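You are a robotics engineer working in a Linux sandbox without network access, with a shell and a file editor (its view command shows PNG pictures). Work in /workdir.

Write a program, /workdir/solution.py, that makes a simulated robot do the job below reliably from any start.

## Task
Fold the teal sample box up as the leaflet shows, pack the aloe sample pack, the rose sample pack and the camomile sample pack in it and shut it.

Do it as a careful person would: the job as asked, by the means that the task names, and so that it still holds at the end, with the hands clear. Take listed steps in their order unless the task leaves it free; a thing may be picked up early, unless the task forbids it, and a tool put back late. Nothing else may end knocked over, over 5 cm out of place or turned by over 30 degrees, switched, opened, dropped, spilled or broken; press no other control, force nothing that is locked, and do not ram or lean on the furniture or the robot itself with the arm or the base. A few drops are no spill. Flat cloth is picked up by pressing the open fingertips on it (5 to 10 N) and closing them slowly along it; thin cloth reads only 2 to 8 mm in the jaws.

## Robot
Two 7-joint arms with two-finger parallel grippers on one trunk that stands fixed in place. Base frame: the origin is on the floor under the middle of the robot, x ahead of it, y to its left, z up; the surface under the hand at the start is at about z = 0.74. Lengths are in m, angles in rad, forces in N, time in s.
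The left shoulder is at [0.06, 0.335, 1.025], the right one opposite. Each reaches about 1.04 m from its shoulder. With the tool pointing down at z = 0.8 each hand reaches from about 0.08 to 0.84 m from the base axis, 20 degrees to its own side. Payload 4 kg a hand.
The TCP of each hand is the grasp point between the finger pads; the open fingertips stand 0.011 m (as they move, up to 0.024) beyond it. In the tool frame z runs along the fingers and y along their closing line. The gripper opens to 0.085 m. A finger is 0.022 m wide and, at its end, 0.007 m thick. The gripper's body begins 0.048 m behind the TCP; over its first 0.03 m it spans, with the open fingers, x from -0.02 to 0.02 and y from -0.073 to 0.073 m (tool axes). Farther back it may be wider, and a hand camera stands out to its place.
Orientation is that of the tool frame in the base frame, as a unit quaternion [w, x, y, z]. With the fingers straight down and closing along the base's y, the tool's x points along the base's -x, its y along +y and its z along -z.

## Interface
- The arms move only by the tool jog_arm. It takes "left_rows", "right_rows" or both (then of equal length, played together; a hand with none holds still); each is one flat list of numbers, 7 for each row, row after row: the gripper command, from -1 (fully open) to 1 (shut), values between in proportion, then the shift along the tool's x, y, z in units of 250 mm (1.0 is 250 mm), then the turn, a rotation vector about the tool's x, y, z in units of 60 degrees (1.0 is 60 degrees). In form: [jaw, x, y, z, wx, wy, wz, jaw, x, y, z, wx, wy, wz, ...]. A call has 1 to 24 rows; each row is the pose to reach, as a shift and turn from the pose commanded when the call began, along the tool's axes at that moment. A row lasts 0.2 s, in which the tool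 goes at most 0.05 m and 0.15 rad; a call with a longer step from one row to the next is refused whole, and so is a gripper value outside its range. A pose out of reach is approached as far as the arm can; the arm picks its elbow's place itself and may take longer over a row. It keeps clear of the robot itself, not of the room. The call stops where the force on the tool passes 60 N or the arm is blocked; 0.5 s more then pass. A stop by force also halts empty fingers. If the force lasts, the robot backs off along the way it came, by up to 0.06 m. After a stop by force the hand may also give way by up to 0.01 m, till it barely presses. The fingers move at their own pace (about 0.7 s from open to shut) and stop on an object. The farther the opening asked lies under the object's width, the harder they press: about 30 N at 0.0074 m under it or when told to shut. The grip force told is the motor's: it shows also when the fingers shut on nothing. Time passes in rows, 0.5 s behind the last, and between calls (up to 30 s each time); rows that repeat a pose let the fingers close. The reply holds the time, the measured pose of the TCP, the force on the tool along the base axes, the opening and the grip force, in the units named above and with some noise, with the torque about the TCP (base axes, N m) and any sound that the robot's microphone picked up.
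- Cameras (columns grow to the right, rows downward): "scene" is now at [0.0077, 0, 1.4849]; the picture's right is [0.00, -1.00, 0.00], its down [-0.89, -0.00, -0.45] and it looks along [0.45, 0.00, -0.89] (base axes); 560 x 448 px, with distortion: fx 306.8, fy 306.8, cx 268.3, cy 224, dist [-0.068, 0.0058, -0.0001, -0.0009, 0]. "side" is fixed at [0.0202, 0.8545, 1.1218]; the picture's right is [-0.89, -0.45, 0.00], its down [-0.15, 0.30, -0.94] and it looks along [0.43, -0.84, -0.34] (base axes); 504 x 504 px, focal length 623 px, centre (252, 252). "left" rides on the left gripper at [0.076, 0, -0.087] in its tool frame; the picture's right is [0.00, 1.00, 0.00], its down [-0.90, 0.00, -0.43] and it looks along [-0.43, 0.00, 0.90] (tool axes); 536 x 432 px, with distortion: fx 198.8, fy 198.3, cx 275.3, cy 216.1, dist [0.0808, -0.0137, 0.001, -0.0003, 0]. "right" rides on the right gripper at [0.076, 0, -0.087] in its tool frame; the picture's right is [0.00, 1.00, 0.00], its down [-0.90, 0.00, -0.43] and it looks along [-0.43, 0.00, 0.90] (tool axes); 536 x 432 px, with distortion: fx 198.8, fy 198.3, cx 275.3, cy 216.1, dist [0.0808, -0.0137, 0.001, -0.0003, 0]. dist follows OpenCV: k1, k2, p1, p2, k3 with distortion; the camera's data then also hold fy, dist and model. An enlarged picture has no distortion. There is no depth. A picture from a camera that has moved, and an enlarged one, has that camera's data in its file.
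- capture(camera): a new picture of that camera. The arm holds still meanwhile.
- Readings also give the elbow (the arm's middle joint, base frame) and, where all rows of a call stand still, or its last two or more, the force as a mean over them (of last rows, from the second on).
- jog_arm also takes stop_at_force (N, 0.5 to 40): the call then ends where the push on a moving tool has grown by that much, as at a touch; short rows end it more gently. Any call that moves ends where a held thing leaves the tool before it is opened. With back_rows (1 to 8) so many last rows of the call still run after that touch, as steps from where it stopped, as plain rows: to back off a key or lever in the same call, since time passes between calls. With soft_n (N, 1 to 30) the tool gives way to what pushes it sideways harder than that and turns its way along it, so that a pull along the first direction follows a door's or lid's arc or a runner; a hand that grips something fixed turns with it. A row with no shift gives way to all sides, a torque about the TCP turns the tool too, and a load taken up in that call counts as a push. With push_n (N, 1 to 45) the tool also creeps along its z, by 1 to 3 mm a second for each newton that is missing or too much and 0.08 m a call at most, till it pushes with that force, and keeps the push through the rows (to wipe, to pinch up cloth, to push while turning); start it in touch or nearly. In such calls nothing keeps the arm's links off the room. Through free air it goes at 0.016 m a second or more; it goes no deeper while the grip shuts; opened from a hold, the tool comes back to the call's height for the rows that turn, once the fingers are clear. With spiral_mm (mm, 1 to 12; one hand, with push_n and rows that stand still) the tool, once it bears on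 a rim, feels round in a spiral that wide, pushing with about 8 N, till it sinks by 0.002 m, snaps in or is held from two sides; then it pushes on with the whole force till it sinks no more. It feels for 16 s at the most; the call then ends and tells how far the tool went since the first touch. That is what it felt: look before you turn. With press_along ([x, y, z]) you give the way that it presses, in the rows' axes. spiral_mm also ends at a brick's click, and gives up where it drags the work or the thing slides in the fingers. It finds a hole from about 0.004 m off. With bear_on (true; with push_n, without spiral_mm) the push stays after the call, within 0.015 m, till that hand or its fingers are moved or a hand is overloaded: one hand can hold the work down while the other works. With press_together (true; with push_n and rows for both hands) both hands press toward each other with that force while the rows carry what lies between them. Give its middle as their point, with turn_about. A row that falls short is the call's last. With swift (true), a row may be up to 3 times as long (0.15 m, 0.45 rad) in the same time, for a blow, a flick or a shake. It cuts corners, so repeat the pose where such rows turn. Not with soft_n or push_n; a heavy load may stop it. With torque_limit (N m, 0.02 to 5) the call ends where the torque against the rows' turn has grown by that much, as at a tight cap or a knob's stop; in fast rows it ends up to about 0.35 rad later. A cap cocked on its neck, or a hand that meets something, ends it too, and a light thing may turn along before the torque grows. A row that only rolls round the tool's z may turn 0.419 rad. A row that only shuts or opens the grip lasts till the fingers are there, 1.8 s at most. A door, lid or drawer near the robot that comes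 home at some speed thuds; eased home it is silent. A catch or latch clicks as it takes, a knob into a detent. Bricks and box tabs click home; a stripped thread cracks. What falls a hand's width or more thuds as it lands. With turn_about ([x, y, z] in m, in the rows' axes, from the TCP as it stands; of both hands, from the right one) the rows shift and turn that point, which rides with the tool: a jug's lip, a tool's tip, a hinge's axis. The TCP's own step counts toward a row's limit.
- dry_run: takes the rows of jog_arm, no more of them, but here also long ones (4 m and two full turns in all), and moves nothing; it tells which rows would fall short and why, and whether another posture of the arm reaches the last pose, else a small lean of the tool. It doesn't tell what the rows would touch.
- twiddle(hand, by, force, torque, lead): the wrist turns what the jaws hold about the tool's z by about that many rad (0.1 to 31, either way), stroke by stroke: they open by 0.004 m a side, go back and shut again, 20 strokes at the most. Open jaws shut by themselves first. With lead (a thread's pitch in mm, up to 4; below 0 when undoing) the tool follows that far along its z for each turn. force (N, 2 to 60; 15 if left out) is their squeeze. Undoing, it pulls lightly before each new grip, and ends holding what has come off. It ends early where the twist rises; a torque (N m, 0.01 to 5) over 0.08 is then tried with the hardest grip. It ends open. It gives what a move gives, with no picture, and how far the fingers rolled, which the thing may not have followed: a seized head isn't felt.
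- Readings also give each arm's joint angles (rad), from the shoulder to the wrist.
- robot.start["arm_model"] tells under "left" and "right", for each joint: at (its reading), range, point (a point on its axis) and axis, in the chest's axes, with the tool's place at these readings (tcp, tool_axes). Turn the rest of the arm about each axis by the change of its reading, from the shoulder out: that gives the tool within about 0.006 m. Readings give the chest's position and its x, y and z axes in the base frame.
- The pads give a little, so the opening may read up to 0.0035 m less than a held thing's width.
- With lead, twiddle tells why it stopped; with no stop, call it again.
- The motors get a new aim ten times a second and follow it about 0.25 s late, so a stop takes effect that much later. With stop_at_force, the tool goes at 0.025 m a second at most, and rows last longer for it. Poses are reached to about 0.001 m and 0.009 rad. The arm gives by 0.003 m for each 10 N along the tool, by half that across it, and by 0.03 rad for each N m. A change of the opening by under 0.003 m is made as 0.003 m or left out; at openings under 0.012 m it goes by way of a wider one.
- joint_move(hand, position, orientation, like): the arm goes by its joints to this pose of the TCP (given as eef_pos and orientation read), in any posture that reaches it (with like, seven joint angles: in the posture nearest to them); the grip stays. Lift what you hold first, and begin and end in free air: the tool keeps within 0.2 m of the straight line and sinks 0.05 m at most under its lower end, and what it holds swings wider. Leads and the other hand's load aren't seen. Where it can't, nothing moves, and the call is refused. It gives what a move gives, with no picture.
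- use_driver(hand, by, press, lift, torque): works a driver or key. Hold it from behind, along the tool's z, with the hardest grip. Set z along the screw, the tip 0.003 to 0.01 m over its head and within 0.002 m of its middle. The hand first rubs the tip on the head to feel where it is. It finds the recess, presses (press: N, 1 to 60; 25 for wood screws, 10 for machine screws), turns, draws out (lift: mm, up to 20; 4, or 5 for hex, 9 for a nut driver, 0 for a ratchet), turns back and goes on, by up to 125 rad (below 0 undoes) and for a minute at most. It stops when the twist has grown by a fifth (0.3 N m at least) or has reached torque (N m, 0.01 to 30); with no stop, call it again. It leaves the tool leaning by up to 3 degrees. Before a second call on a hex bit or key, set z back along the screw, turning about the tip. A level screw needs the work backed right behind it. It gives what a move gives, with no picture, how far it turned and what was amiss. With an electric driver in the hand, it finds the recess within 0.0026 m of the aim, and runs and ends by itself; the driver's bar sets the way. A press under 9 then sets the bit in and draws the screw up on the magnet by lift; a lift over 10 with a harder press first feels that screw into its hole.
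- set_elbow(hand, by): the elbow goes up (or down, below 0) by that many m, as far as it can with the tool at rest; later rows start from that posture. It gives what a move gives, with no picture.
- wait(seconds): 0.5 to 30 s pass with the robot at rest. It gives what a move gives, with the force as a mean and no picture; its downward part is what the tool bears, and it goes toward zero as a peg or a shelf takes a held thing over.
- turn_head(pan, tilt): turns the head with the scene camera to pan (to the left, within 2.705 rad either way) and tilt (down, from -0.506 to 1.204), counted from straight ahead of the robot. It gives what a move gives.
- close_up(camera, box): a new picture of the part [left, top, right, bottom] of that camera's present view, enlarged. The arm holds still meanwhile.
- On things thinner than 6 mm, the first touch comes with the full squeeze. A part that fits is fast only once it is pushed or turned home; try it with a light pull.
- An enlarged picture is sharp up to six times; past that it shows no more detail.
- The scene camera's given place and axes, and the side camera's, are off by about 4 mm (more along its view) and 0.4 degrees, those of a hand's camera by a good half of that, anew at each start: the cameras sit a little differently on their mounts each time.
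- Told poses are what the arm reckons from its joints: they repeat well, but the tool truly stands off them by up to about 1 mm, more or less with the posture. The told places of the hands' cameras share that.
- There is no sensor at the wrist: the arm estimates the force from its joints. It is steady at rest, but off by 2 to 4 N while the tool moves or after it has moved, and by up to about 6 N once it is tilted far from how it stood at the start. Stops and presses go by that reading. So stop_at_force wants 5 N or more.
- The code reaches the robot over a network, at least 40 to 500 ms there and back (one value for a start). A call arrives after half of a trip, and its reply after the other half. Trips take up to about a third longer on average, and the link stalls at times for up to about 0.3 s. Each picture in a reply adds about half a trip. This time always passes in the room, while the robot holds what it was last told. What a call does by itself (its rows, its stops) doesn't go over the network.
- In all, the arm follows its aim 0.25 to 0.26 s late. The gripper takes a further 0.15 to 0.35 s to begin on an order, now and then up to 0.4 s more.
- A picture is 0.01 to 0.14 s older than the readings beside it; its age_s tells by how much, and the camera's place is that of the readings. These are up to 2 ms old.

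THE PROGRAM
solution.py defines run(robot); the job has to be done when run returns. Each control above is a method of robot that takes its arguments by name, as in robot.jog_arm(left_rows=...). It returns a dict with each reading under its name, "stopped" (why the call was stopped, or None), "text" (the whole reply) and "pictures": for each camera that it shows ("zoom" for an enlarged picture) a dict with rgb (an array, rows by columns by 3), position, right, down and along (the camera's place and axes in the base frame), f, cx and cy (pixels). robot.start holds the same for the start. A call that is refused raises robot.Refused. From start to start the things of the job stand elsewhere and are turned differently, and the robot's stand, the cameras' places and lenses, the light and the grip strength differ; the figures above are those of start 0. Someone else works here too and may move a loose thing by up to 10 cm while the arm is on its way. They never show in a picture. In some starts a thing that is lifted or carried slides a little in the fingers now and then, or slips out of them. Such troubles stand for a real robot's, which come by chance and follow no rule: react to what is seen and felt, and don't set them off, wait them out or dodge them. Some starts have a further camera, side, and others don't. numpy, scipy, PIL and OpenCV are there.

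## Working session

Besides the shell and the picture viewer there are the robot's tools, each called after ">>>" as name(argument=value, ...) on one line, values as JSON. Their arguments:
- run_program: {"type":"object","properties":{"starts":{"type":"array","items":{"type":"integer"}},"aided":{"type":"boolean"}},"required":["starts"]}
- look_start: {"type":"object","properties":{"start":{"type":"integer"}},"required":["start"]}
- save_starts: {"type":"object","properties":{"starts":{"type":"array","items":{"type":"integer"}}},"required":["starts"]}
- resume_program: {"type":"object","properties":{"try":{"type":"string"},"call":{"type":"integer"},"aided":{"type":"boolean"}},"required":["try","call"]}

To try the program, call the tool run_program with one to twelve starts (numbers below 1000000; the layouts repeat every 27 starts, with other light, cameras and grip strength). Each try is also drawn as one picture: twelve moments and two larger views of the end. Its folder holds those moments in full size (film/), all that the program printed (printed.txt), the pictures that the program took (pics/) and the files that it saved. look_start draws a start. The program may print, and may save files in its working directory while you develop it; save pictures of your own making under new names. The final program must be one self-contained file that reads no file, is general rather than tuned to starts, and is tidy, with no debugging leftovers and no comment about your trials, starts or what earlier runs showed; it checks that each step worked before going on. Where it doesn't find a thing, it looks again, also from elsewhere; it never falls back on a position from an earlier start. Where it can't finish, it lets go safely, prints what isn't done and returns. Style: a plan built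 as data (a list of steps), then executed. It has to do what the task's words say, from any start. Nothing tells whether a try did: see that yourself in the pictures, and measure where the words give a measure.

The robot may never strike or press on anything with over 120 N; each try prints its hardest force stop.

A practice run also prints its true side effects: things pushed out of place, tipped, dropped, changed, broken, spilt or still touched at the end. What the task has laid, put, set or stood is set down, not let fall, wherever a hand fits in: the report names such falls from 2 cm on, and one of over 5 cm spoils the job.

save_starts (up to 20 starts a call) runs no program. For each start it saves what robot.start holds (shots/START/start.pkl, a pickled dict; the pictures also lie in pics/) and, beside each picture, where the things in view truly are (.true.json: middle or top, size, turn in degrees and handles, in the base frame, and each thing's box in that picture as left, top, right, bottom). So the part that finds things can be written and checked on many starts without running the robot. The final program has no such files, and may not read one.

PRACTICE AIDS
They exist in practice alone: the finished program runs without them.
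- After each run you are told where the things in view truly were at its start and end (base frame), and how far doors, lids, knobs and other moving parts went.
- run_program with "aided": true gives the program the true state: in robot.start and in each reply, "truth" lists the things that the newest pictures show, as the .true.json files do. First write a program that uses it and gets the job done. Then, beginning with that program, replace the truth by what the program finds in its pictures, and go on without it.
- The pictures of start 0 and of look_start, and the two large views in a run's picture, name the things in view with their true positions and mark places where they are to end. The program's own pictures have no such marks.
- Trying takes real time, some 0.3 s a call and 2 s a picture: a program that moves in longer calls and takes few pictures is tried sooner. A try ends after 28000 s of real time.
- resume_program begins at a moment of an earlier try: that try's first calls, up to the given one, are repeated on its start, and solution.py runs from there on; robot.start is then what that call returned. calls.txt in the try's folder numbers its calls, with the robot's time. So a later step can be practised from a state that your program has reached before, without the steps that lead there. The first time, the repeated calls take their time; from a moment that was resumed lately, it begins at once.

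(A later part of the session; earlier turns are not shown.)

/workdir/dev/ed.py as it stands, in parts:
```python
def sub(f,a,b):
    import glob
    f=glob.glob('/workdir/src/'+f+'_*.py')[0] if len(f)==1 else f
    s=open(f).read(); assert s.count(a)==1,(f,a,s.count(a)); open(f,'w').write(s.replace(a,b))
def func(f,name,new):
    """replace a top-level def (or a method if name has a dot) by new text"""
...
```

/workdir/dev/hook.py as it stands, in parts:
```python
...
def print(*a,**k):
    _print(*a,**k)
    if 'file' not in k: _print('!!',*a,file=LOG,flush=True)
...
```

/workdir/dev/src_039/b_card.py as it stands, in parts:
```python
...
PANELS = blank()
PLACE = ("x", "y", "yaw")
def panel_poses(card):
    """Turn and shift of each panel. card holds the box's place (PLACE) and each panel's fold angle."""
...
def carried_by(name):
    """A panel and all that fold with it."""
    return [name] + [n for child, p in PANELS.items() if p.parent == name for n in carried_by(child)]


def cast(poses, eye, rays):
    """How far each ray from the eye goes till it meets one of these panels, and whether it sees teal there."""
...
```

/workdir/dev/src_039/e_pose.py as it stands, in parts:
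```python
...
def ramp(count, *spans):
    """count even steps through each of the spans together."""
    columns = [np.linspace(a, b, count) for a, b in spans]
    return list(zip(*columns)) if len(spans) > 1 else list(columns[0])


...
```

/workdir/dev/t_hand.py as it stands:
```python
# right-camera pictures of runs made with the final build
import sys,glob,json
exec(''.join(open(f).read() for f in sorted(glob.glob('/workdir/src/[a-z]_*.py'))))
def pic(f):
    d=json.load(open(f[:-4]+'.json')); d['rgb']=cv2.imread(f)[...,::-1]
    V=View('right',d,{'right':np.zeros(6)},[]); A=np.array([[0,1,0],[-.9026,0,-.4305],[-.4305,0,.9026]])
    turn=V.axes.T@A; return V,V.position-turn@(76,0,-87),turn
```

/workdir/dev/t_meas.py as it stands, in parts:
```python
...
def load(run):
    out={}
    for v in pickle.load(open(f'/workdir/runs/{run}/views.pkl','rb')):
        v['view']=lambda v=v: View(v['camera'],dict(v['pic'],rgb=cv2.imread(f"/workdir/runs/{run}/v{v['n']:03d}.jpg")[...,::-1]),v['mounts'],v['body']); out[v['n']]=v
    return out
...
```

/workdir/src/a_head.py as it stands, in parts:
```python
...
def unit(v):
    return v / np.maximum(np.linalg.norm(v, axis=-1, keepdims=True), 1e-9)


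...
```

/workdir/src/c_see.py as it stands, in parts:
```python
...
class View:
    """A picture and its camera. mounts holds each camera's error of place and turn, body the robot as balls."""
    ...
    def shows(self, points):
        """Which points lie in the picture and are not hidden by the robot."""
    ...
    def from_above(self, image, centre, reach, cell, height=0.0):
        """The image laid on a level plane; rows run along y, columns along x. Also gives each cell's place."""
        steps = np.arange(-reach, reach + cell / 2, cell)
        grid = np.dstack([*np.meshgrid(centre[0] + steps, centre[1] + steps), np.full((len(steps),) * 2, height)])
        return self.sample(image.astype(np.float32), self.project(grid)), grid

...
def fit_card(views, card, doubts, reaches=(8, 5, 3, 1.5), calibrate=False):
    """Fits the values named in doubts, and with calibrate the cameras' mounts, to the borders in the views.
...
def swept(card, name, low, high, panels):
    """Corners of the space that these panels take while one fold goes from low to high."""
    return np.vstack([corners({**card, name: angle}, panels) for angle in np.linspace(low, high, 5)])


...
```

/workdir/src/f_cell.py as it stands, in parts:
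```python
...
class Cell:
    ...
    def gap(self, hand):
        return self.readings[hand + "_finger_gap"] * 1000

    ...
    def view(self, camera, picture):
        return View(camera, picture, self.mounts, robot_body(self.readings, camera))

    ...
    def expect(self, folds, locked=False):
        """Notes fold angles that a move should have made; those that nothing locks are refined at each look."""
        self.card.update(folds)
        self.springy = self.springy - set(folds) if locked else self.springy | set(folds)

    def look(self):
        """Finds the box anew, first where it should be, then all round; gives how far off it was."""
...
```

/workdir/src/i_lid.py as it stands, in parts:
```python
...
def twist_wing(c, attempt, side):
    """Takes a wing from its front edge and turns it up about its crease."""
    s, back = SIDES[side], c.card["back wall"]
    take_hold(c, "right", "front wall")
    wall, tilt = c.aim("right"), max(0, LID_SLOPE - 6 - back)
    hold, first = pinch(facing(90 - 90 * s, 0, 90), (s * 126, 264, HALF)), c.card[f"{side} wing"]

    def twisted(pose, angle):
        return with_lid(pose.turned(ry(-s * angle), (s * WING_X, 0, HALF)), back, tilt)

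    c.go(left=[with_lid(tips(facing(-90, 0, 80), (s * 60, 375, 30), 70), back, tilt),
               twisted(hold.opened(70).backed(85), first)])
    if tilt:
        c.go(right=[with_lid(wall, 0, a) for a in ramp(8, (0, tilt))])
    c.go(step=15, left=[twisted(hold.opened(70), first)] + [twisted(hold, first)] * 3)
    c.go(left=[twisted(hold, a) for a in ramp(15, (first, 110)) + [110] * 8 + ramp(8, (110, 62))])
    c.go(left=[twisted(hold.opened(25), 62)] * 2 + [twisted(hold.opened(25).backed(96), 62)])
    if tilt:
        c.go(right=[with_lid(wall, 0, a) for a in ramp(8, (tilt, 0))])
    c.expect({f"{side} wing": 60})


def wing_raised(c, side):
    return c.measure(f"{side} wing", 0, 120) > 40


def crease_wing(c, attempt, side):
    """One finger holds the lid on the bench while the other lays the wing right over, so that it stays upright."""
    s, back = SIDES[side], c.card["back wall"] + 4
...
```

View /tmp/m.png

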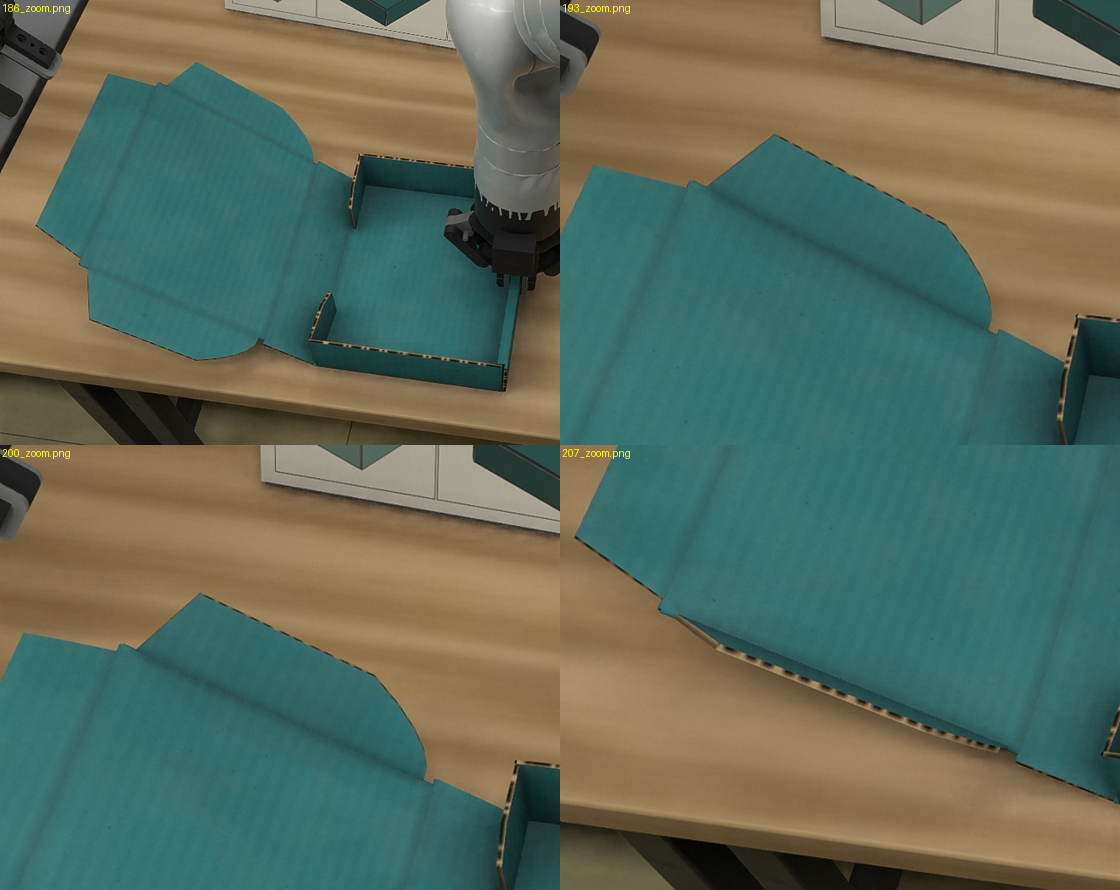

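```bash
cd /workdir && cat dev/t_meas.py; cat > /tmp/t5.py <<'E'
import sys; sys.path.insert(0,'/workdir/dev')
import t_hand
from t_hand import *
def zoom(f):
    dd=json.load(open(f[:-4]+'.json')); dd['rgb']=cv2.imread(f)[...,::-1]
    return View('scene',dd,{'scene':np.zeros(6)},[])
def curve(view, card, name, low, high, space):
    eye, shadow, moving = view.eye(), view.shadow(space), carried_by(name)
    first, last = shadow.min(0) - 3, shadow.max(0) + 3
    seen, grid = view.from_above(view.teal, (first + last) / 2, (last - first).max() / 2, np.sqrt((last - first).prod() / 15000))
    seen, grid = seen.ravel(), grid.reshape(-1, 3)
    keep = ((grid[:, :2] > first) & (grid[:, :2] < last)).all(1) & view.shows(grid)
    seen, rays = seen[keep], unit(grid[keep] - eye)
    depth, teal = cast({n: pose for n, pose in panel_poses(card).items() if n not in moving}, eye, rays)
    def unlikeness(angle):
        poses = panel_poses({**card, name: angle})
        own_depth, own_teal = cast({n: poses[n] for n in moving}, eye, rays)
        return abs(np.where(own_depth < depth, own_teal, teal) - seen).sum()
    return [int(unlikeness(a)) for a in range(low,high+1,8)]
P='/workdir/runs/046_start642/pics/'
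V=zoom(P+'186_zoom.png')
card=dict.fromkeys([*PANELS,*PLACE],0.); card.update(dict.fromkeys(["front wall", "wall top", "inner wall", "near side", "far side","near front ear", "far front ear","near back ear","far back ear"], 90)); card.update({'back wall':36,'x':430,'y':124})
card,sh=fit_card([V],card,{'x':30,'y':30,'yaw':30,'back wall':5},(18,10,5,3,1.5)); print({k:round(card[k],1) for k in('x','y','yaw','back wall')},sh)
print(list(range(0,121,8)))
for n in('193','200'):
    W=zoom(P+n+'_zoom.png')
    for db in(-2,-1,0,1,2):
        c2=dict(card); c2['back wall']+=db
        print(n,db,curve(W,c2,'far wing',0,120,swept(c2,'far wing',0,120,{'far wing'})))
    c3,sh=fit_card([W],dict(card,**{'far wing':60}),{'x':2,'y':2,'yaw':.5,'back wall':5,'far wing':20}); print({k:round(c3[k],1) for k in('x','y','yaw','back wall','far wing')},sh)
E
python3 /tmp/t5.py
```

```text
# replay logged measures: t_meas.py run...
import sys,pickle,glob
exec(open('/workdir/dev/t_see.py').read().split("if __name__")[0])
def load(run):
    out={}
    for v in pickle.load(open(f'/workdir/runs/{run}/views.pkl','rb')):
        v['view']=lambda v=v: View(v['camera'],dict(v['pic'],rgb=cv2.imread(f"/workdir/runs/{run}/v{v['n']:03d}.jpg")[...,::-1]),v['mounts'],v['body']); out[v['n']]=v
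    return out
def meas(v,name,low,high):
    space=swept(v['card'],name,low,high,{name,*set(carried_by(name))-v['springy']})
    return measure_fold(v['view'](),v['card'],name,low,high,space)
def show(items,cols=3,k=1,out='/tmp/m.png',fit=False):
    ims=[]
    for run,n in items:
        v=load(run)[n]; V=v['view'](); card=v['card']
        if 'measure' in v: card={**card,v['measure'][0]:meas(v,*v['measure'])}
        elif fit: card,_=fit_card([V],card,{**dict.fromkeys(PLACE,30),**dict.fromkeys(sorted(v['springy']),5)})
        im=draw(V,card,k); cv2.putText(im,f"{run} {n} {v.get('measure','')}",(3,14),0,.5,(0,255,255),1); ims.append(cv2.resize(im,(int(560*k),int(448*k))))
    while len(ims)%cols: ims.append(ims[0]*0)
    cv2.imwrite(out,np.vstack([np.hstack(ims[i:i+cols]) for i in range(0,len(ims),cols)]))
if __name__=='__main__':
  for run in sys.argv[1:]:
    for n,v in load(run).items():
        if 'measure' in v: print(run,n,v['measure'],meas(v,*v['measure']),v['truth'].get(v['measure'][0],{}).get('now'))
{'x': np.float64(435.3), 'y': np.float64(124.0), 'yaw': np.float64(-0.2), 'back wall': np.float64(35.3)} 0.9296235679214401
[0, 8, 16, 24, 32, 40, 48, 56, 64, 72, 80, 88, 96, 104, 112, 120]
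193 -2 [1165, 752, 450, 239, 156, 149, 212, 424, 772, 1214, 1756, 2380, 3078, 3819, 4598, 5396]
193 -1 [914, 522, 215, 151, 234, 239, 147, 184, 510, 945, 1481, 2095, 2777, 3511, 4285, 5069]
193 0 [687, 311, 156, 301, 413, 422, 334, 156, 280, 700, 1225, 1838, 2504, 3229, 3989, 4768]
193 1 [495, 169, 300, 505, 617, 635, 537, 356, 153, 475, 979, 1580, 2241, 2956, 3708, 4473]
193 2 [330, 257, 496, 717, 837, 843, 747, 559, 304, 284, 757, 1336, 1991, 2696, 3434, 4194]
{'x': np.float64(435.0), 'y': np.float64(125.2), 'yaw': np.float64(-0.2), 'back wall': np.float64(35.0), 'far wing': np.float64(53.8)} 0.8958333333333333
200 -2 [183, 386, 700, 922, 1042, 1046, 930, 714, 404, 227, 691, 1302, 1995, 2732, 3506, 4301]
200 -1 [247, 602, 928, 1146, 1257, 1262, 1150, 933, 619, 272, 480, 1064, 1735, 2462, 3231, 4010]
200 0 [421, 823, 1136, 1355, 1474, 1480, 1370, 1155, 835, 453, 324, 853, 1501, 2215, 2968, 3742]
200 1 [628, 1034, 1350, 1567, 1682, 1700, 1589, 1372, 1055, 660, 328, 642, 1272, 1972, 2714, 3476]
200 2 [833, 1227, 1546, 1768, 1887, 1893, 1795, 1585, 1268, 876, 443, 475, 1059, 1741, 2468, 3220]
{'x': np.float64(434.4), 'y': np.float64(124.8), 'yaw': np.float64(0.1), 'back wall': np.float64(31.1), 'far wing': np.float64(52.7)} 0.9053398058252426
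```

```bash
cd /workdir && for d in runs/039_* runs/038_* runs/037_*; do [ -f $d/log.txt ] && awk '/^== 13/{p=1} /^== 15/{p=0} p' $d/log.txt | grep -oE "l \[[^]]*\] F\[[^]]*\] g[0-9.]+/[-0-9]+|measure.*" | sed -E 's/l \[[^]]*\] F\[[^]]*\] //; s/measure#[0-9]+//' | tr '\n' ' '; echo; done
```

```text
g69.9/0 g2.7/16 g2.7/16 g24.8/0  far wing 57.5 true None g70.5/0 g2.7/16 g2.7/16 g24.8/0  near wing 57.0 true None 
g70.4/0 g2.9/21 g2.9/21 g24.9/0  far wing 60.0 true None g70.0/0 g2.9/21 g2.9/21 g24.9/0  near wing 57.5 true None 
g70.0/0 g2.7/23 g2.7/23 g24.8/0  far wing 54.5 true None g70.0/0 g2.7/22 g2.7/23 g24.8/0  near wing 57.0 true None 
g70.3/0 g2.7/35 g2.7/34 g24.8/0  far wing 60.5 true None g69.9/0 g2.7/35 g2.7/34 g24.8/0  near wing 57.0 true None 
g70.4/0 g2.9/20 g2.9/20 g24.9/0  far wing 58.5 true None g70.4/0 g2.9/20 g2.9/20 g24.9/0  near wing 57.0 true None 
g70.8/0 g2.9/25 g2.9/25 g24.8/0  far wing 59.5 true None g70.1/0 g2.9/25 g2.9/25 g24.8/0  near wing 56.5 true None 
g70.4/0 g2.9/25 g2.9/26 g24.8/0  far wing 57.5 true None g70.0/0 g2.9/25 g2.9/26 g24.8/0  near wing 57.0 true None 
g70.7/0 g2.7/27 g2.7/26 g24.8/0  far wing 64.5 true None g70.4/0 g2.7/26 g2.7/27 g24.8/0  near wing 56.0 true None 

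g70.4/0 g2.8/23 g2.8/23 g24.8/0  far wing 59.0 true 58.4 g70.7/0 g2.8/23 g2.8/22 g24.8/0  near wing 57.0 true 58.7 
g70.9/0 g2.9/16 g2.9/17 g24.9/0  far wing 56.5 true 59.3 g69.9/0 g2.9/16 g2.9/16 g24.9/0  near wing 57.5 true 59.2 
g70.4/0 g2.7/31 g2.7/30 g24.8/0  far wing 65.0 true 58.9 g70.7/0 g2.7/30 g2.7/31 g24.8/0  near wing 58.5 true 59.3 
g70.8/0 g2.8/32 g2.8/32 g24.8/0  far wing 56.5 true 58.9 g70.0/0 g2.8/32 g2.8/31 g24.8/0  near wing 57.5 true 59.0 
g70.8/0 g2.7/35 g2.7/34 g24.9/0  far wing 59.0 true 58.8 g70.5/0 g2.7/35 g2.7/35 g24.9/0  near wing 57.5 true 59.2 
g70.8/0 g2.8/37 g2.8/37 g24.8/0  far wing 63.0 true 59.0 g70.0/0 g2.8/36 g2.8/37 g24.8/0  near wing 56.5 true 59.1 
```

```bash
cd /workdir && python3 - <<'E'
import sys; sys.path.insert(0,'/workdir/dev')
from ed import *
if 'kept' not in open('src/i_lid.py').read():
    sub('i','''ramp(8, (110, 62))])
''','''ramp(8, (110, 62))])
    kept = c.gap("left") > 1.2
''')
    sub('i','c.expect({f"{side} wing": 60})','c.expect({f"{side} wing": 60 if kept else first})')
    func('i','wing_raised','''
def wing_raised(c, side):
    """The wing has to have stayed in the fingers through the turn, and the picture has to bear that out."""
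    c.look()
    return c.card[f"{side} wing"] > 40
''')
E
sed -n '/^def twist_wing/,/^def crease_wing/p' src/i_lid.py; grep -n "value > 0" src/c_see.py; grep -n '"near", 50' src/h_fold.py; python3 dev/mk.py None
```

```text
def twist_wing(c, attempt, side):
    """Takes a wing from its front edge and turns it up about its crease."""
    s, back = SIDES[side], c.card["back wall"]
    take_hold(c, "right", "front wall")
    wall, tilt = c.aim("right"), max(0, LID_SLOPE - 6 - back)
    hold, first = pinch(facing(90 - 90 * s, 0, 90), (s * 126, 264, HALF)), c.card[f"{side} wing"]

    def twisted(pose, angle):
        return with_lid(pose.turned(ry(-s * angle), (s * WING_X, 0, HALF)), back, tilt)

    c.go(left=[with_lid(tips(facing(-90, 0, 80), (s * 60, 375, 30), 70), back, tilt),
               twisted(hold.opened(70).backed(85), first)])
    if tilt:
        c.go(right=[with_lid(wall, 0, a) for a in ramp(8, (0, tilt))])
    c.go(step=15, left=[twisted(hold.opened(70), first)] + [twisted(hold, first)] * 3)
    c.go(left=[twisted(hold, a) for a in ramp(15, (first, 110)) + [110] * 8 + ramp(8, (110, 62))])
    kept = c.gap("left") > 1.2
    c.go(left=[twisted(hold.opened(25), 62)] * 2 + [twisted(hold.opened(25).backed(96), 62)])
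    if tilt:
        c.go(right=[with_lid(wall, 0, a) for a in ramp(8, (tilt, 0))])
    c.expect({f"{side} wing": 60 if kept else first})


def wing_raised(c, side):
    """The wing has to have stayed in the fingers through the turn, and the picture has to bear that out."""
    c.look()
    return c.card[f"{side} wing"] > 40


def crease_wing(c, attempt, side):
23:        coloured = (self.saturation > 0.22) & (self.value > 0.3)
190:    coloured = (view.saturation > (0.42 if name == "camomile" else 0.16)) & (view.value > 0.2)
92:    crease_side(c, "right", turn, 12, "near", 50, 160 + attempt)
```

>>> run_program(starts=[815,837,867,895,924,953,982,1013,1046,1075,1104,1132])

```text
start 815: the program ran to its end; ended at 547 s after 268 calls; force stops 0; side effects: none; picture: runs/047_start815/film.png
truly, at the start (base frame, m): teal sample box middle [0.346, 0.22, 0.741], turned 3.0 degrees; aloe sample pack middle [0.265, -0.077, 0.752], turned -112.0 degrees; teal sample box inside top [0.346, 0.222, 0.743], turned 3.0 degrees; rose sample pack middle [0.38, -0.058, 0.752], turned -74.0 degrees; camomile sample pack middle [0.51, -0.152, 0.752], turned -67.0 degrees; teal sample box right front ear middle [0.478, 0.114, 0.741], turned to -0.0 degrees (shut 90.0, open 0.0); teal sample box inner wall middle [0.355, 0.054, 0.741], turned to -0.0 degrees (shut 90.0, open 0.0); teal sample box right side middle [0.472, 0.227, 0.741], turned to 0.0 degrees (shut 90.0, open 0.0); teal sample box right back ear middle [0.466, 0.337, 0.741], turned to 0.0 degrees (shut 90.0, open 0.0); teal sample box wall top middle [0.354, 0.081, 0.741], turned to -0.0 degrees (shut 90.0, open 0.0); sample box leaflet middle [0.715, 0.168, 0.873], turned -74.0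 degrees; teal sample box back wall middle [0.341, 0.331, 0.741], turned to -0.0 degrees (shut 90.0, open 0.0); teal sample box front wall middle [0.352, 0.109, 0.741], turned to -0.0 degrees (shut 90.0, open 0.0); teal sample box right lid wing middle [0.451, 0.446, 0.741], turned to 0.0 degrees (shut 90.0, open 0.0); teal sample box lid middle [0.335, 0.437, 0.741], turned to 0.0 degrees (shut 90.0, open 0.0); teal sample box left side middle [0.22, 0.213, 0.741], turned to 0.0 degrees (shut 90.0, open 0.0)
truly, at the end (base frame, m): teal sample box middle [0.431, 0.129, 0.741], turned 1.0 degrees; aloe sample pack middle [0.41, 0.093, 0.754]; teal sample box inside top [0.431, 0.131, 0.743], turned 1.0 degrees; rose sample pack middle [0.403, 0.169, 0.754]; camomile sample pack middle [0.488, 0.134, 0.754]; teal sample box wall top middle [0.433, 0.046, 0.791], turned to 86.9 degrees (shut 90.0, open 0.0); teal sample box front wall middle [0.433, 0.043, 0.766], turned to 89.4 degrees (shut 90.0, open 0.0); teal sample box inner wall middle [0.433, 0.05, 0.767], turned to 92.2 degrees (shut 90.0, open 0.0); teal sample box lid flap middle [0.433, 0.054, 0.768], turned to 86.3 degrees (shut 90.0, open 0.0); teal sample box back wall middle [0.43, 0.217, 0.766], turned to 87.5 degrees (shut 90.0, open 0.0); teal sample box left front ear middle [0.361, 0.045, 0.766], turned to 89.6 degrees (shut 90.0, open 0.0); teal sample box right front ear middle [0.505, 0.047, 0.766], turned to 89.6 degrees (shut 90.0, open 0.0); teal sample box left back ear middle [0.356, 0.211, 0.766], turned to 89.4 degrees (shut 90.0, open 0.0); teal sample box right back ear middle [0.504, 0.214, 0.766], turned to 89.4 degrees (shut 90.0, open 0.0); teal sample box lid middle [0.431,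 0.136, 0.789], turned to 93.4 degrees (shut 90.0, open 0.0); teal sample box left lid wing middle [0.335, 0.132, 0.77], turned to 92.4 degrees (shut 90.0, open 0.0)
truly, parts that move: teal sample box right front ear turns from 90 (shut) to 0 (open) degrees: -0 at the start, -55.4 to 128.4 on the way, 89.6 at the end; teal sample box inner wall turns from 90 (shut) to 0 (open) degrees: -0 at the start, -0 to 108.7 on the way, 92.2 at the end; teal sample box right side turns from 90 (shut) to 0 (open) degrees: 0 at the start, 0 to 154 on the way, 89.9 at the end; teal sample box right back ear turns from 90 (shut) to 0 (open) degrees: 0 at the start, -55.4 to 152.8 on the way, 89.4 at the end; teal sample box wall top turns from 90 (shut) to 0 (open) degrees: -0 at the start, -0 to 98.6 on the way, 86.9 at the end; teal sample box back wall turns from 90 (shut) to 0 (open) degrees: -0 at the start, -0 to 90.6 on the way, 87.5 at the end; teal sample box front wall turns from 90 (shut) to 0 (open) degrees: -0 at the start, -0 to 90.6 on the way, 89.4 at the end; teal sample box right lid wing turns from 90 (shut) to 0 (open) degrees: 0 at the start, -0.1 to 154.6 on the way, 94.1 at the end
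Not right yet: fold the near side up
done to 21

start 837: the program ran to its end; ended at 567 s after 261 calls; force stops 0; side effects: none; picture: runs/047_start837/film.png
truly, at the start (base frame, m): teal sample box middle [0.426, 0.095, 0.741], turned 8.0 degrees; aloe sample pack middle [0.295, -0.163, 0.752], turned -79.0 degrees; teal sample box inside top [0.425, 0.097, 0.743], turned 8.0 degrees; rose sample pack middle [0.403, -0.243, 0.752], turned -70.0 degrees; camomile sample pack middle [0.51, -0.224, 0.752], turned -65.0 degrees; teal sample box right back ear middle [0.536, 0.222, 0.741], turned to 0.0 degrees (shut 90.0, open 0.0); teal sample box right side middle [0.551, 0.112, 0.741], turned to 0.0 degrees (shut 90.0, open 0.0); teal sample box back wall middle [0.411, 0.206, 0.741], turned to -0.0 degrees (shut 90.0, open 0.0); sample box leaflet middle [0.71, 0.014, 0.873], turned -99.0 degrees; teal sample box right lid wing middle [0.511, 0.329, 0.741], turned to 0.0 degrees (shut 90.0, open 0.0); teal sample box lid middle [0.396, 0.311, 0.741], turned to 0.0 degrees (shut 90.0, open 0.0); teal sample box right front ear middle [0.566, 0.001, 0.741], turned to -0.0 degrees (shut 90.0, open 0.0); teal sample box front wall middle [0.441, -0.015, 0.741], turned to -0.0 degrees (shut 90.0, open 0.0); teal sample box left back ear middle [0.286, 0.188, 0.741], turned to 0.0 degrees (shut 90.0, open 0.0); teal sample box wall top middle [0.444, -0.043, 0.741], turned to -0.0 degrees (shut 90.0, open 0.0); teal sample box left side middle [0.301, 0.078, 0.741], turned to 0.0 degrees (shut 90.0, open 0.0)
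truly, at the end (base frame, m): teal sample box middle [0.429, 0.12, 0.741], turned 1.0 degrees; aloe sample pack middle [0.404, 0.083, 0.754]; teal sample box inside top [0.429, 0.122, 0.743], turned 1.0 degrees; rose sample pack middle [0.4, 0.16, 0.754]; camomile sample pack middle [0.486, 0.123, 0.754]; teal sample box wall top middle [0.431, 0.036, 0.791], turned to 86.2 degrees (shut 90.0, open 0.0); teal sample box front wall middle [0.431, 0.033, 0.766], turned to 89.4 degrees (shut 90.0, open 0.0); teal sample box inner wall middle [0.431, 0.04, 0.767], turned to 92.9 degrees (shut 90.0, open 0.0); teal sample box lid flap middle [0.431, 0.045, 0.77], turned to 86.8 degrees (shut 90.0, open 0.0); teal sample box back wall middle [0.428, 0.208, 0.766], turned to 87.4 degrees (shut 90.0, open 0.0); teal sample box left front ear middle [0.359, 0.035, 0.766], turned to 89.6 degrees (shut 90.0, open 0.0); teal sample box right front ear middle [0.504, 0.038, 0.766], turned to 89.6 degrees (shut 90.0, open 0.0); teal sample box left back ear middle [0.354, 0.202, 0.766], turned to 89.4 degrees (shut 90.0, open 0.0); teal sample box right back ear middle [0.502, 0.205, 0.766], turned to 89.4 degrees (shut 90.0, open 0.0); teal sample box lid middle [0.429, 0.127, 0.79], turned to 92.8 degrees (shut 90.0, open 0.0); teal sample box left lid wing middle [0.333, 0.122, 0.771], turned to 92.3 degrees (shut 90.0, open 0.0)
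truly, parts that move: teal sample box right back ear turns from 90 (shut) to 0 (open) degrees: 0 at the start, -53.2 to 151.4 on the way, 89.4 at the end; teal sample box right side turns from 90 (shut) to 0 (open) degrees: 0 at the start, 0 to 153.4 on the way, 89.9 at the end; teal sample box back wall turns from 90 (shut) to 0 (open) degrees: -0 at the start, -0.2 to 90.6 on the way, 87.4 at the end; teal sample box right lid wing turns from 90 (shut) to 0 (open) degrees: 0 at the start, 0 to 152.1 on the way, 92.3 at the end; teal sample box lid turns from 90 (shut) to 0 (open) degrees: 0 at the start, -2.4 to 92.8 on the way, 92.8 at the end; teal sample box right front ear turns from 90 (shut) to 0 (open) degrees: -0 at the start, -53.3 to 126.3 on the way, 89.6 at the end; teal sample box front wall turns from 90 (shut) to 0 (open) degrees: -0 at the start, -0 to 90.5 on the way, 89.4 at the end; teal sample box left back ear turns from 90 (shut) to 0 (open) degrees: 0 at the start, -36.1 to 151.9 on the way, 89.4 at the end
done to 21

start 867: the program ran to its end; ended at 648 s after 273 calls; force stops 0; side effects: none; picture: runs/047_start867/film.png
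truly, at the start (base frame, m): teal sample box middle [0.511, 0.306, 0.741], turned 25.0 degrees; aloe sample pack middle [0.348, -0.114, 0.752], turned -91.0 degrees; teal sample box inside top [0.51, 0.307, 0.743], turned 25.0 degrees; rose sample pack middle [0.433, -0.08, 0.752], turned -70.0 degrees; camomile sample pack middle [0.597, 0.003, 0.752], turned -125.0 degrees; teal sample box right side middle [0.626, 0.359, 0.741], turned to 0.0 degrees (shut 90.0, open 0.0); teal sample box back wall middle [0.464, 0.407, 0.741], turned to -0.0 degrees (shut 90.0, open 0.0); teal sample box right back ear middle [0.579, 0.459, 0.741], turned to 0.0 degrees (shut 90.0, open 0.0); teal sample box front wall middle [0.558, 0.205, 0.741], turned to -0.0 degrees (shut 90.0, open 0.0); teal sample box right front ear middle [0.673, 0.256, 0.741], turned to -0.0 degrees (shut 90.0, open 0.0); teal sample box wall top middle [0.569, 0.179, 0.741], turned to -0.0 degrees (shut 90.0, open 0.0); teal sample box left side middle [0.397, 0.253, 0.741], turned to 0.0 degrees (shut 90.0, open 0.0); teal sample box left front ear middle [0.444, 0.151, 0.741], turned to -0.0 degrees (shut 90.0, open 0.0); teal sample box left back ear middle [0.35, 0.354, 0.741], turned to 0.0 degrees (shut 90.0, open 0.0); teal sample box inner wall middle [0.581, 0.155, 0.741], turned to -0.0 degrees (shut 90.0, open 0.0); teal sample box lid middle [0.42, 0.503, 0.741], turned to 0.0 degrees (shut 90.0, open 0.0)
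truly, at the end (base frame, m): teal sample box middle [0.434, 0.193, 0.741], turned -2.0 degrees; aloe sample pack middle [0.408, 0.159, 0.754]; teal sample box inside top [0.434, 0.194, 0.743], turned -2.0 degrees; rose sample pack middle [0.407, 0.236, 0.754]; camomile sample pack middle [0.492, 0.193, 0.754]; teal sample box wall top middle [0.432, 0.109, 0.791], turned to 86.9 degrees (shut 90.0, open 0.0); teal sample box front wall middle [0.432, 0.106, 0.766], turned to 89.4 degrees (shut 90.0, open 0.0); teal sample box inner wall middle [0.432, 0.113, 0.767], turned to 92.3 degrees (shut 90.0, open 0.0); teal sample box lid flap middle [0.432, 0.118, 0.769], turned to 86.6 degrees (shut 90.0, open 0.0); teal sample box back wall middle [0.437, 0.28, 0.766], turned to 87.4 degrees (shut 90.0, open 0.0); teal sample box right front ear middle [0.504, 0.107, 0.766], turned to 89.6 degrees (shut 90.0, open 0.0); teal sample box left front ear middle [0.359, 0.112, 0.766], turned to 89.6 degrees (shut 90.0, open 0.0); teal sample box left back ear middle [0.363, 0.278, 0.766], turned to 89.4 degrees (shut 90.0, open 0.0); teal sample box right back ear middle [0.511, 0.274, 0.766], turned to 89.4 degrees (shut 90.0, open 0.0); teal sample box lid middle [0.435, 0.2, 0.79], turned to 93.1 degrees (shut 90.0, open 0.0); teal sample box right lid wing middle [0.531, 0.194, 0.771], turned to 91.5 degrees (shut 90.0, open 0.0)
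truly, parts that move: teal sample box right side turns from 90 (shut) to 0 (open) degrees: 0 at the start, 0 to 150.6 on the way, 89.9 at the end; teal sample box back wall turns from 90 (shut) to 0 (open) degrees: -0 at the start, -0 to 90.6 on the way, 87.4 at the end; teal sample box right back ear turns from 90 (shut) to 0 (open) degrees: 0 at the start, -42.8 to 151.2 on the way, 89.4 at the end; teal sample box front wall turns from 90 (shut) to 0 (open) degrees: -0 at the start, -0 to 90.6 on the way, 89.4 at the end; teal sample box right front ear turns from 90 (shut) to 0 (open) degrees: -0 at the start, -42.8 to 126.2 on the way, 89.6 at the end; teal sample box wall top turns from 90 (shut) to 0 (open) degrees: -0 at the start, -0 to 98.6 on the way, 86.9 at the end; teal sample box left side turns from 90 (shut) to 0 (open) degrees: 0 at the start, 0 to 153 on the way, 89.7 at the end; teal sample box left front ear turns from 90 (shut) to 0 (open) degrees: -0 at the start, -52.5 to 127.8 on the way, 89.6 at the end
Not right yet: fold the near side up
done to 21

start 895: the program ran to its end; ended at 505 s after 265 calls; force stops 0; side effects: none; picture: runs/047_start895/film.png
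truly, at the start (base frame, m): teal sample box middle [0.404, 0.235, 0.741], turned -26.0 degrees; aloe sample pack middle [0.342, -0.119, 0.752], turned -98.0 degrees; teal sample box inside top [0.404, 0.236, 0.743], turned -26.0 degrees; rose sample pack middle [0.46, -0.118, 0.752], turned -102.0 degrees; camomile sample pack middle [0.587, -0.096, 0.752], turned -119.0 degrees; teal sample box right back ear middle [0.565, 0.278, 0.741], turned to 0.0 degrees (shut 90.0, open 0.0); teal sample box back wall middle [0.453, 0.335, 0.741], turned to -0.0 degrees (shut 90.0, open 0.0); teal sample box right lid wing middle [0.605, 0.381, 0.741], turned to 0.0 degrees (shut 90.0, open 0.0); teal sample box lid middle [0.5, 0.43, 0.741], turned to 0.0 degrees (shut 90.0, open 0.0); teal sample box right side middle [0.517, 0.179, 0.741], turned to 0.0 degrees (shut 90.0, open 0.0); teal sample box lid flap middle [0.545, 0.521, 0.741], turned to 0.0 degrees (shut 90.0, open 0.0); teal sample box left back ear middle [0.34, 0.39, 0.741], turned to 0.0 degrees (shut 90.0, open 0.0); teal sample box left lid wing middle [0.397, 0.484, 0.741], turned to 0.0 degrees (shut 90.0, open 0.0); teal sample box left side middle [0.29, 0.291, 0.741], turned to 0.0 degrees (shut 90.0, open 0.0); teal sample box right front ear middle [0.467, 0.078, 0.741], turned to -0.0 degrees (shut 90.0, open 0.0); teal sample box front wall middle [0.354, 0.135, 0.741], turned to -0.0 degrees (shut 90.0, open 0.0)
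truly, at the end (base frame, m): teal sample box middle [0.427, 0.122, 0.741], turned 1.0 degrees; aloe sample pack middle [0.4, 0.084, 0.754]; teal sample box inside top [0.427, 0.123, 0.743], turned 1.0 degrees; rose sample pack middle [0.395, 0.16, 0.754]; camomile sample pack middle [0.482, 0.123, 0.754]; teal sample box wall top middle [0.429, 0.038, 0.791], turned to 87.7 degrees (shut 90.0, open 0.0); teal sample box front wall middle [0.429, 0.035, 0.766], turned to 89.4 degrees (shut 90.0, open 0.0); teal sample box inner wall middle [0.429, 0.042, 0.767], turned to 91.4 degrees (shut 90.0, open 0.0); teal sample box lid flap middle [0.429, 0.046, 0.769], turned to 86.6 degrees (shut 90.0, open 0.0); teal sample box back wall middle [0.426, 0.209, 0.766], turned to 87.5 degrees (shut 90.0, open 0.0); teal sample box right front ear middle [0.501, 0.039, 0.766], turned to 89.6 degrees (shut 90.0, open 0.0); teal sample box left front ear middle [0.356, 0.037, 0.766], turned to 89.6 degrees (shut 90.0, open 0.0); teal sample box right back ear middle [0.5, 0.206, 0.766], turned to 89.4 degrees (shut 90.0, open 0.0); teal sample box left back ear middle [0.352, 0.204, 0.766], turned to 89.4 degrees (shut 90.0, open 0.0); teal sample box lid middle [0.427, 0.129, 0.79], turned to 93.1 degrees (shut 90.0, open 0.0); teal sample box right lid wing middle [0.523, 0.127, 0.771], turned to 92.4 degrees (shut 90.0, open 0.0)
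truly, parts that move: teal sample box right back ear turns from 90 (shut) to 0 (open) degrees: 0 at the start, -54 to 151.7 on the way, 89.4 at the end; teal sample box back wall turns from 90 (shut) to 0 (open) degrees: -0 at the start, -0.1 to 90.6 on the way, 87.5 at the end; teal sample box right lid wing turns from 90 (shut) to 0 (open) degrees: 0 at the start, 0 to 147.9 on the way, 92.4 at the end; teal sample box lid turns from 90 (shut) to 0 (open) degrees: 0 at the start, -2.4 to 93.1 on the way, 93.1 at the end; teal sample box right side turns from 90 (shut) to 0 (open) degrees: 0 at the start, 0 to 153.7 on the way, 89.9 at the end; teal sample box lid flap turns from 90 (shut) to 0 (open) degrees: 0 at the start, -5.5 to 94.9 on the way, 86.6 at the end; teal sample box left back ear turns from 90 (shut) to 0 (open) degrees: 0 at the start, -38.1 to 136.2 on the way, 89.4 at the end; teal sample box left lid wing turns from 90 (shut) to 0 (open) degrees: 0 at the start, -0.2 to 164.7 on the way, 93.1 at the end
done to 21

start 924: the program ran to its end; ended at 509 s after 255 calls; force stops 0; side effects: none; picture: runs/047_start924/film.png
truly, at the start (base frame, m): teal sample box middle [0.59, 0.086, 0.741], turned -5.0 degrees; aloe sample pack middle [0.447, -0.202, 0.752], turned -97.0 degrees; teal sample box inside top [0.59, 0.088, 0.743], turned -5.0 degrees; rose sample pack middle [0.536, -0.171, 0.752], turned -98.0 degrees; camomile sample pack middle [0.659, -0.203, 0.752], turned -113.0 degrees; teal sample box left side middle [0.464, 0.096, 0.741], turned to 0.0 degrees (shut 90.0, open 0.0); teal sample box left front ear middle [0.455, -0.016, 0.741], turned to -0.0 degrees (shut 90.0, open 0.0); teal sample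 box left back ear middle [0.473, 0.207, 0.741], turned to 0.0 degrees (shut 90.0, open 0.0); teal sample box front wall middle [0.581, -0.025, 0.741], turned to -0.0 degrees (shut 90.0, open 0.0); teal sample box wall top middle [0.578, -0.053, 0.741], turned to -0.0 degrees (shut 90.0, open 0.0); teal sample box back wall middle [0.599, 0.197, 0.741], turned to -0.0 degrees (shut 90.0, open 0.0); teal sample box inner wall middle [0.576, -0.08, 0.741], turned to -0.0 degrees (shut 90.0, open 0.0); teal sample box left lid wing middle [0.492, 0.315, 0.741], turned to 0.0 degrees (shut 90.0, open 0.0); teal sample box right side middle [0.716, 0.076, 0.741], turned to 0.0 degrees (shut 90.0, open 0.0); teal sample box lid middle [0.608, 0.302, 0.741], turned to 0.0 degrees (shut 90.0, open 0.0); teal sample box right front ear middle [0.706, -0.037, 0.741], turned to -0.0 degrees (shut 90.0, open 0.0)
truly, at the end (base frame, m): teal sample box middle [0.487, 0.129, 0.741], turned 1.0 degrees; aloe sample pack middle [0.459, 0.096, 0.754]; teal sample box inside top [0.487, 0.13, 0.743], turned 1.0 degrees; rose sample pack middle [0.456, 0.168, 0.754]; camomile sample pack middle [0.545, 0.134, 0.754]; teal sample box wall top middle [0.489, 0.045, 0.791], turned to 86.3 degrees (shut 90.0, open 0.0); teal sample box front wall middle [0.489, 0.042, 0.766], turned to 89.4 degrees (shut 90.0, open 0.0); teal sample box inner wall middle [0.489, 0.049, 0.767], turned to 92.8 degrees (shut 90.0, open 0.0); teal sample box lid flap middle [0.488, 0.053, 0.768], turned to 86.4 degrees (shut 90.0, open 0.0); teal sample box back wall middle [0.486, 0.216, 0.766], turned to 87.5 degrees (shut 90.0, open 0.0); teal sample box right front ear middle [0.561, 0.046, 0.766],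 turned to 89.6 degrees (shut 90.0, open 0.0); teal sample box left front ear middle [0.416, 0.044, 0.766], turned to 89.6 degrees (shut 90.0, open 0.0); teal sample box left back ear middle [0.412, 0.211, 0.766], turned to 89.4 degrees (shut 90.0, open 0.0); teal sample box right back ear middle [0.56, 0.213, 0.766], turned to 89.4 degrees (shut 90.0, open 0.0); teal sample box lid middle [0.487, 0.136, 0.789], turned to 93.3 degrees (shut 90.0, open 0.0); teal sample box right lid wing middle [0.584, 0.134, 0.77], turned to 90.5 degrees (shut 90.0, open 0.0)
truly, parts that move: teal sample box left side turns from 90 (shut) to 0 (open) degrees: 0 at the start, 0 to 151.2 on the way, 89.8 at the end; teal sample box left front ear turns from 90 (shut) to 0 (open) degrees: -0 at the start, -45 to 128.2 on the way, 89.6 at the end; teal sample box left back ear turns from 90 (shut) to 0 (open) degrees: 0 at the start, -45 to 151.9 on the way, 89.4 at the end; teal sample box front wall turns from 90 (shut) to 0 (open) degrees: -0 at the start, -0 to 90.5 on the way, 89.4 at the end; teal sample box wall top turns from 90 (shut) to 0 (open) degrees: -0 at the start, -0 to 98.5 on the way, 86.3 at the end; teal sample box back wall turns from 90 (shut) to 0 (open) degrees: -0 at the start, -0 to 90.6 on the way, 87.5 at the end; teal sample box inner wall turns from 90 (shut) to 0 (open) degrees: -0 at the start, -0 to 108.6 on the way, 92.8 at the end; teal sample box left lid wing turns from 90 (shut) to 0 (open) degrees: 0 at the start, 0 to 161.2 on the way, 91.1 at the end
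done to 21

start 953: the program ran to its end; ended at 551 s after 274 calls; force stops 0; side effects: none; picture: runs/047_start953/film.png
truly, at the start (base frame, m): teal sample box middle [0.421, 0.19, 0.741], turned 23.0 degrees; aloe sample pack middle [0.256, -0.181, 0.752], turned -98.0 degrees; teal sample box inside top [0.421, 0.191, 0.743], turned 23.0 degrees; rose sample pack middle [0.419, -0.098, 0.752], turned -91.0 degrees; camomile sample pack middle [0.517, -0.138, 0.752], turned -127.0 degrees; teal sample box inner wall middle [0.487, 0.037, 0.741], turned to -0.0 degrees (shut 90.0, open 0.0); teal sample box wall top middle [0.477, 0.062, 0.741], turned to -0.0 degrees (shut 90.0, open 0.0); teal sample box front wall middle [0.466, 0.087, 0.741], turned to -0.0 degrees (shut 90.0, open 0.0); teal sample box back wall middle [0.377, 0.292, 0.741], turned to -0.0 degrees (shut 90.0, open 0.0); teal sample box left side middle [0.305, 0.139, 0.741], turned to 0.0 degrees (shut 90.0, open 0.0); teal sample box right side middle [0.537, 0.24, 0.741], turned to 0.0 degrees (shut 90.0, open 0.0); teal sample box left front ear middle [0.35, 0.036, 0.741], turned to -0.0 degrees (shut 90.0, open 0.0); teal sample box left back ear middle [0.262, 0.241, 0.741], turned to 0.0 degrees (shut 90.0, open 0.0); teal sample box right front ear middle [0.582, 0.136, 0.741], turned to -0.0 degrees (shut 90.0, open 0.0); teal sample box right back ear middle [0.493, 0.341, 0.741], turned to 0.0 degrees (shut 90.0, open 0.0); teal sample box lid middle [0.335, 0.389, 0.741], turned to 0.0 degrees (shut 90.0, open 0.0)
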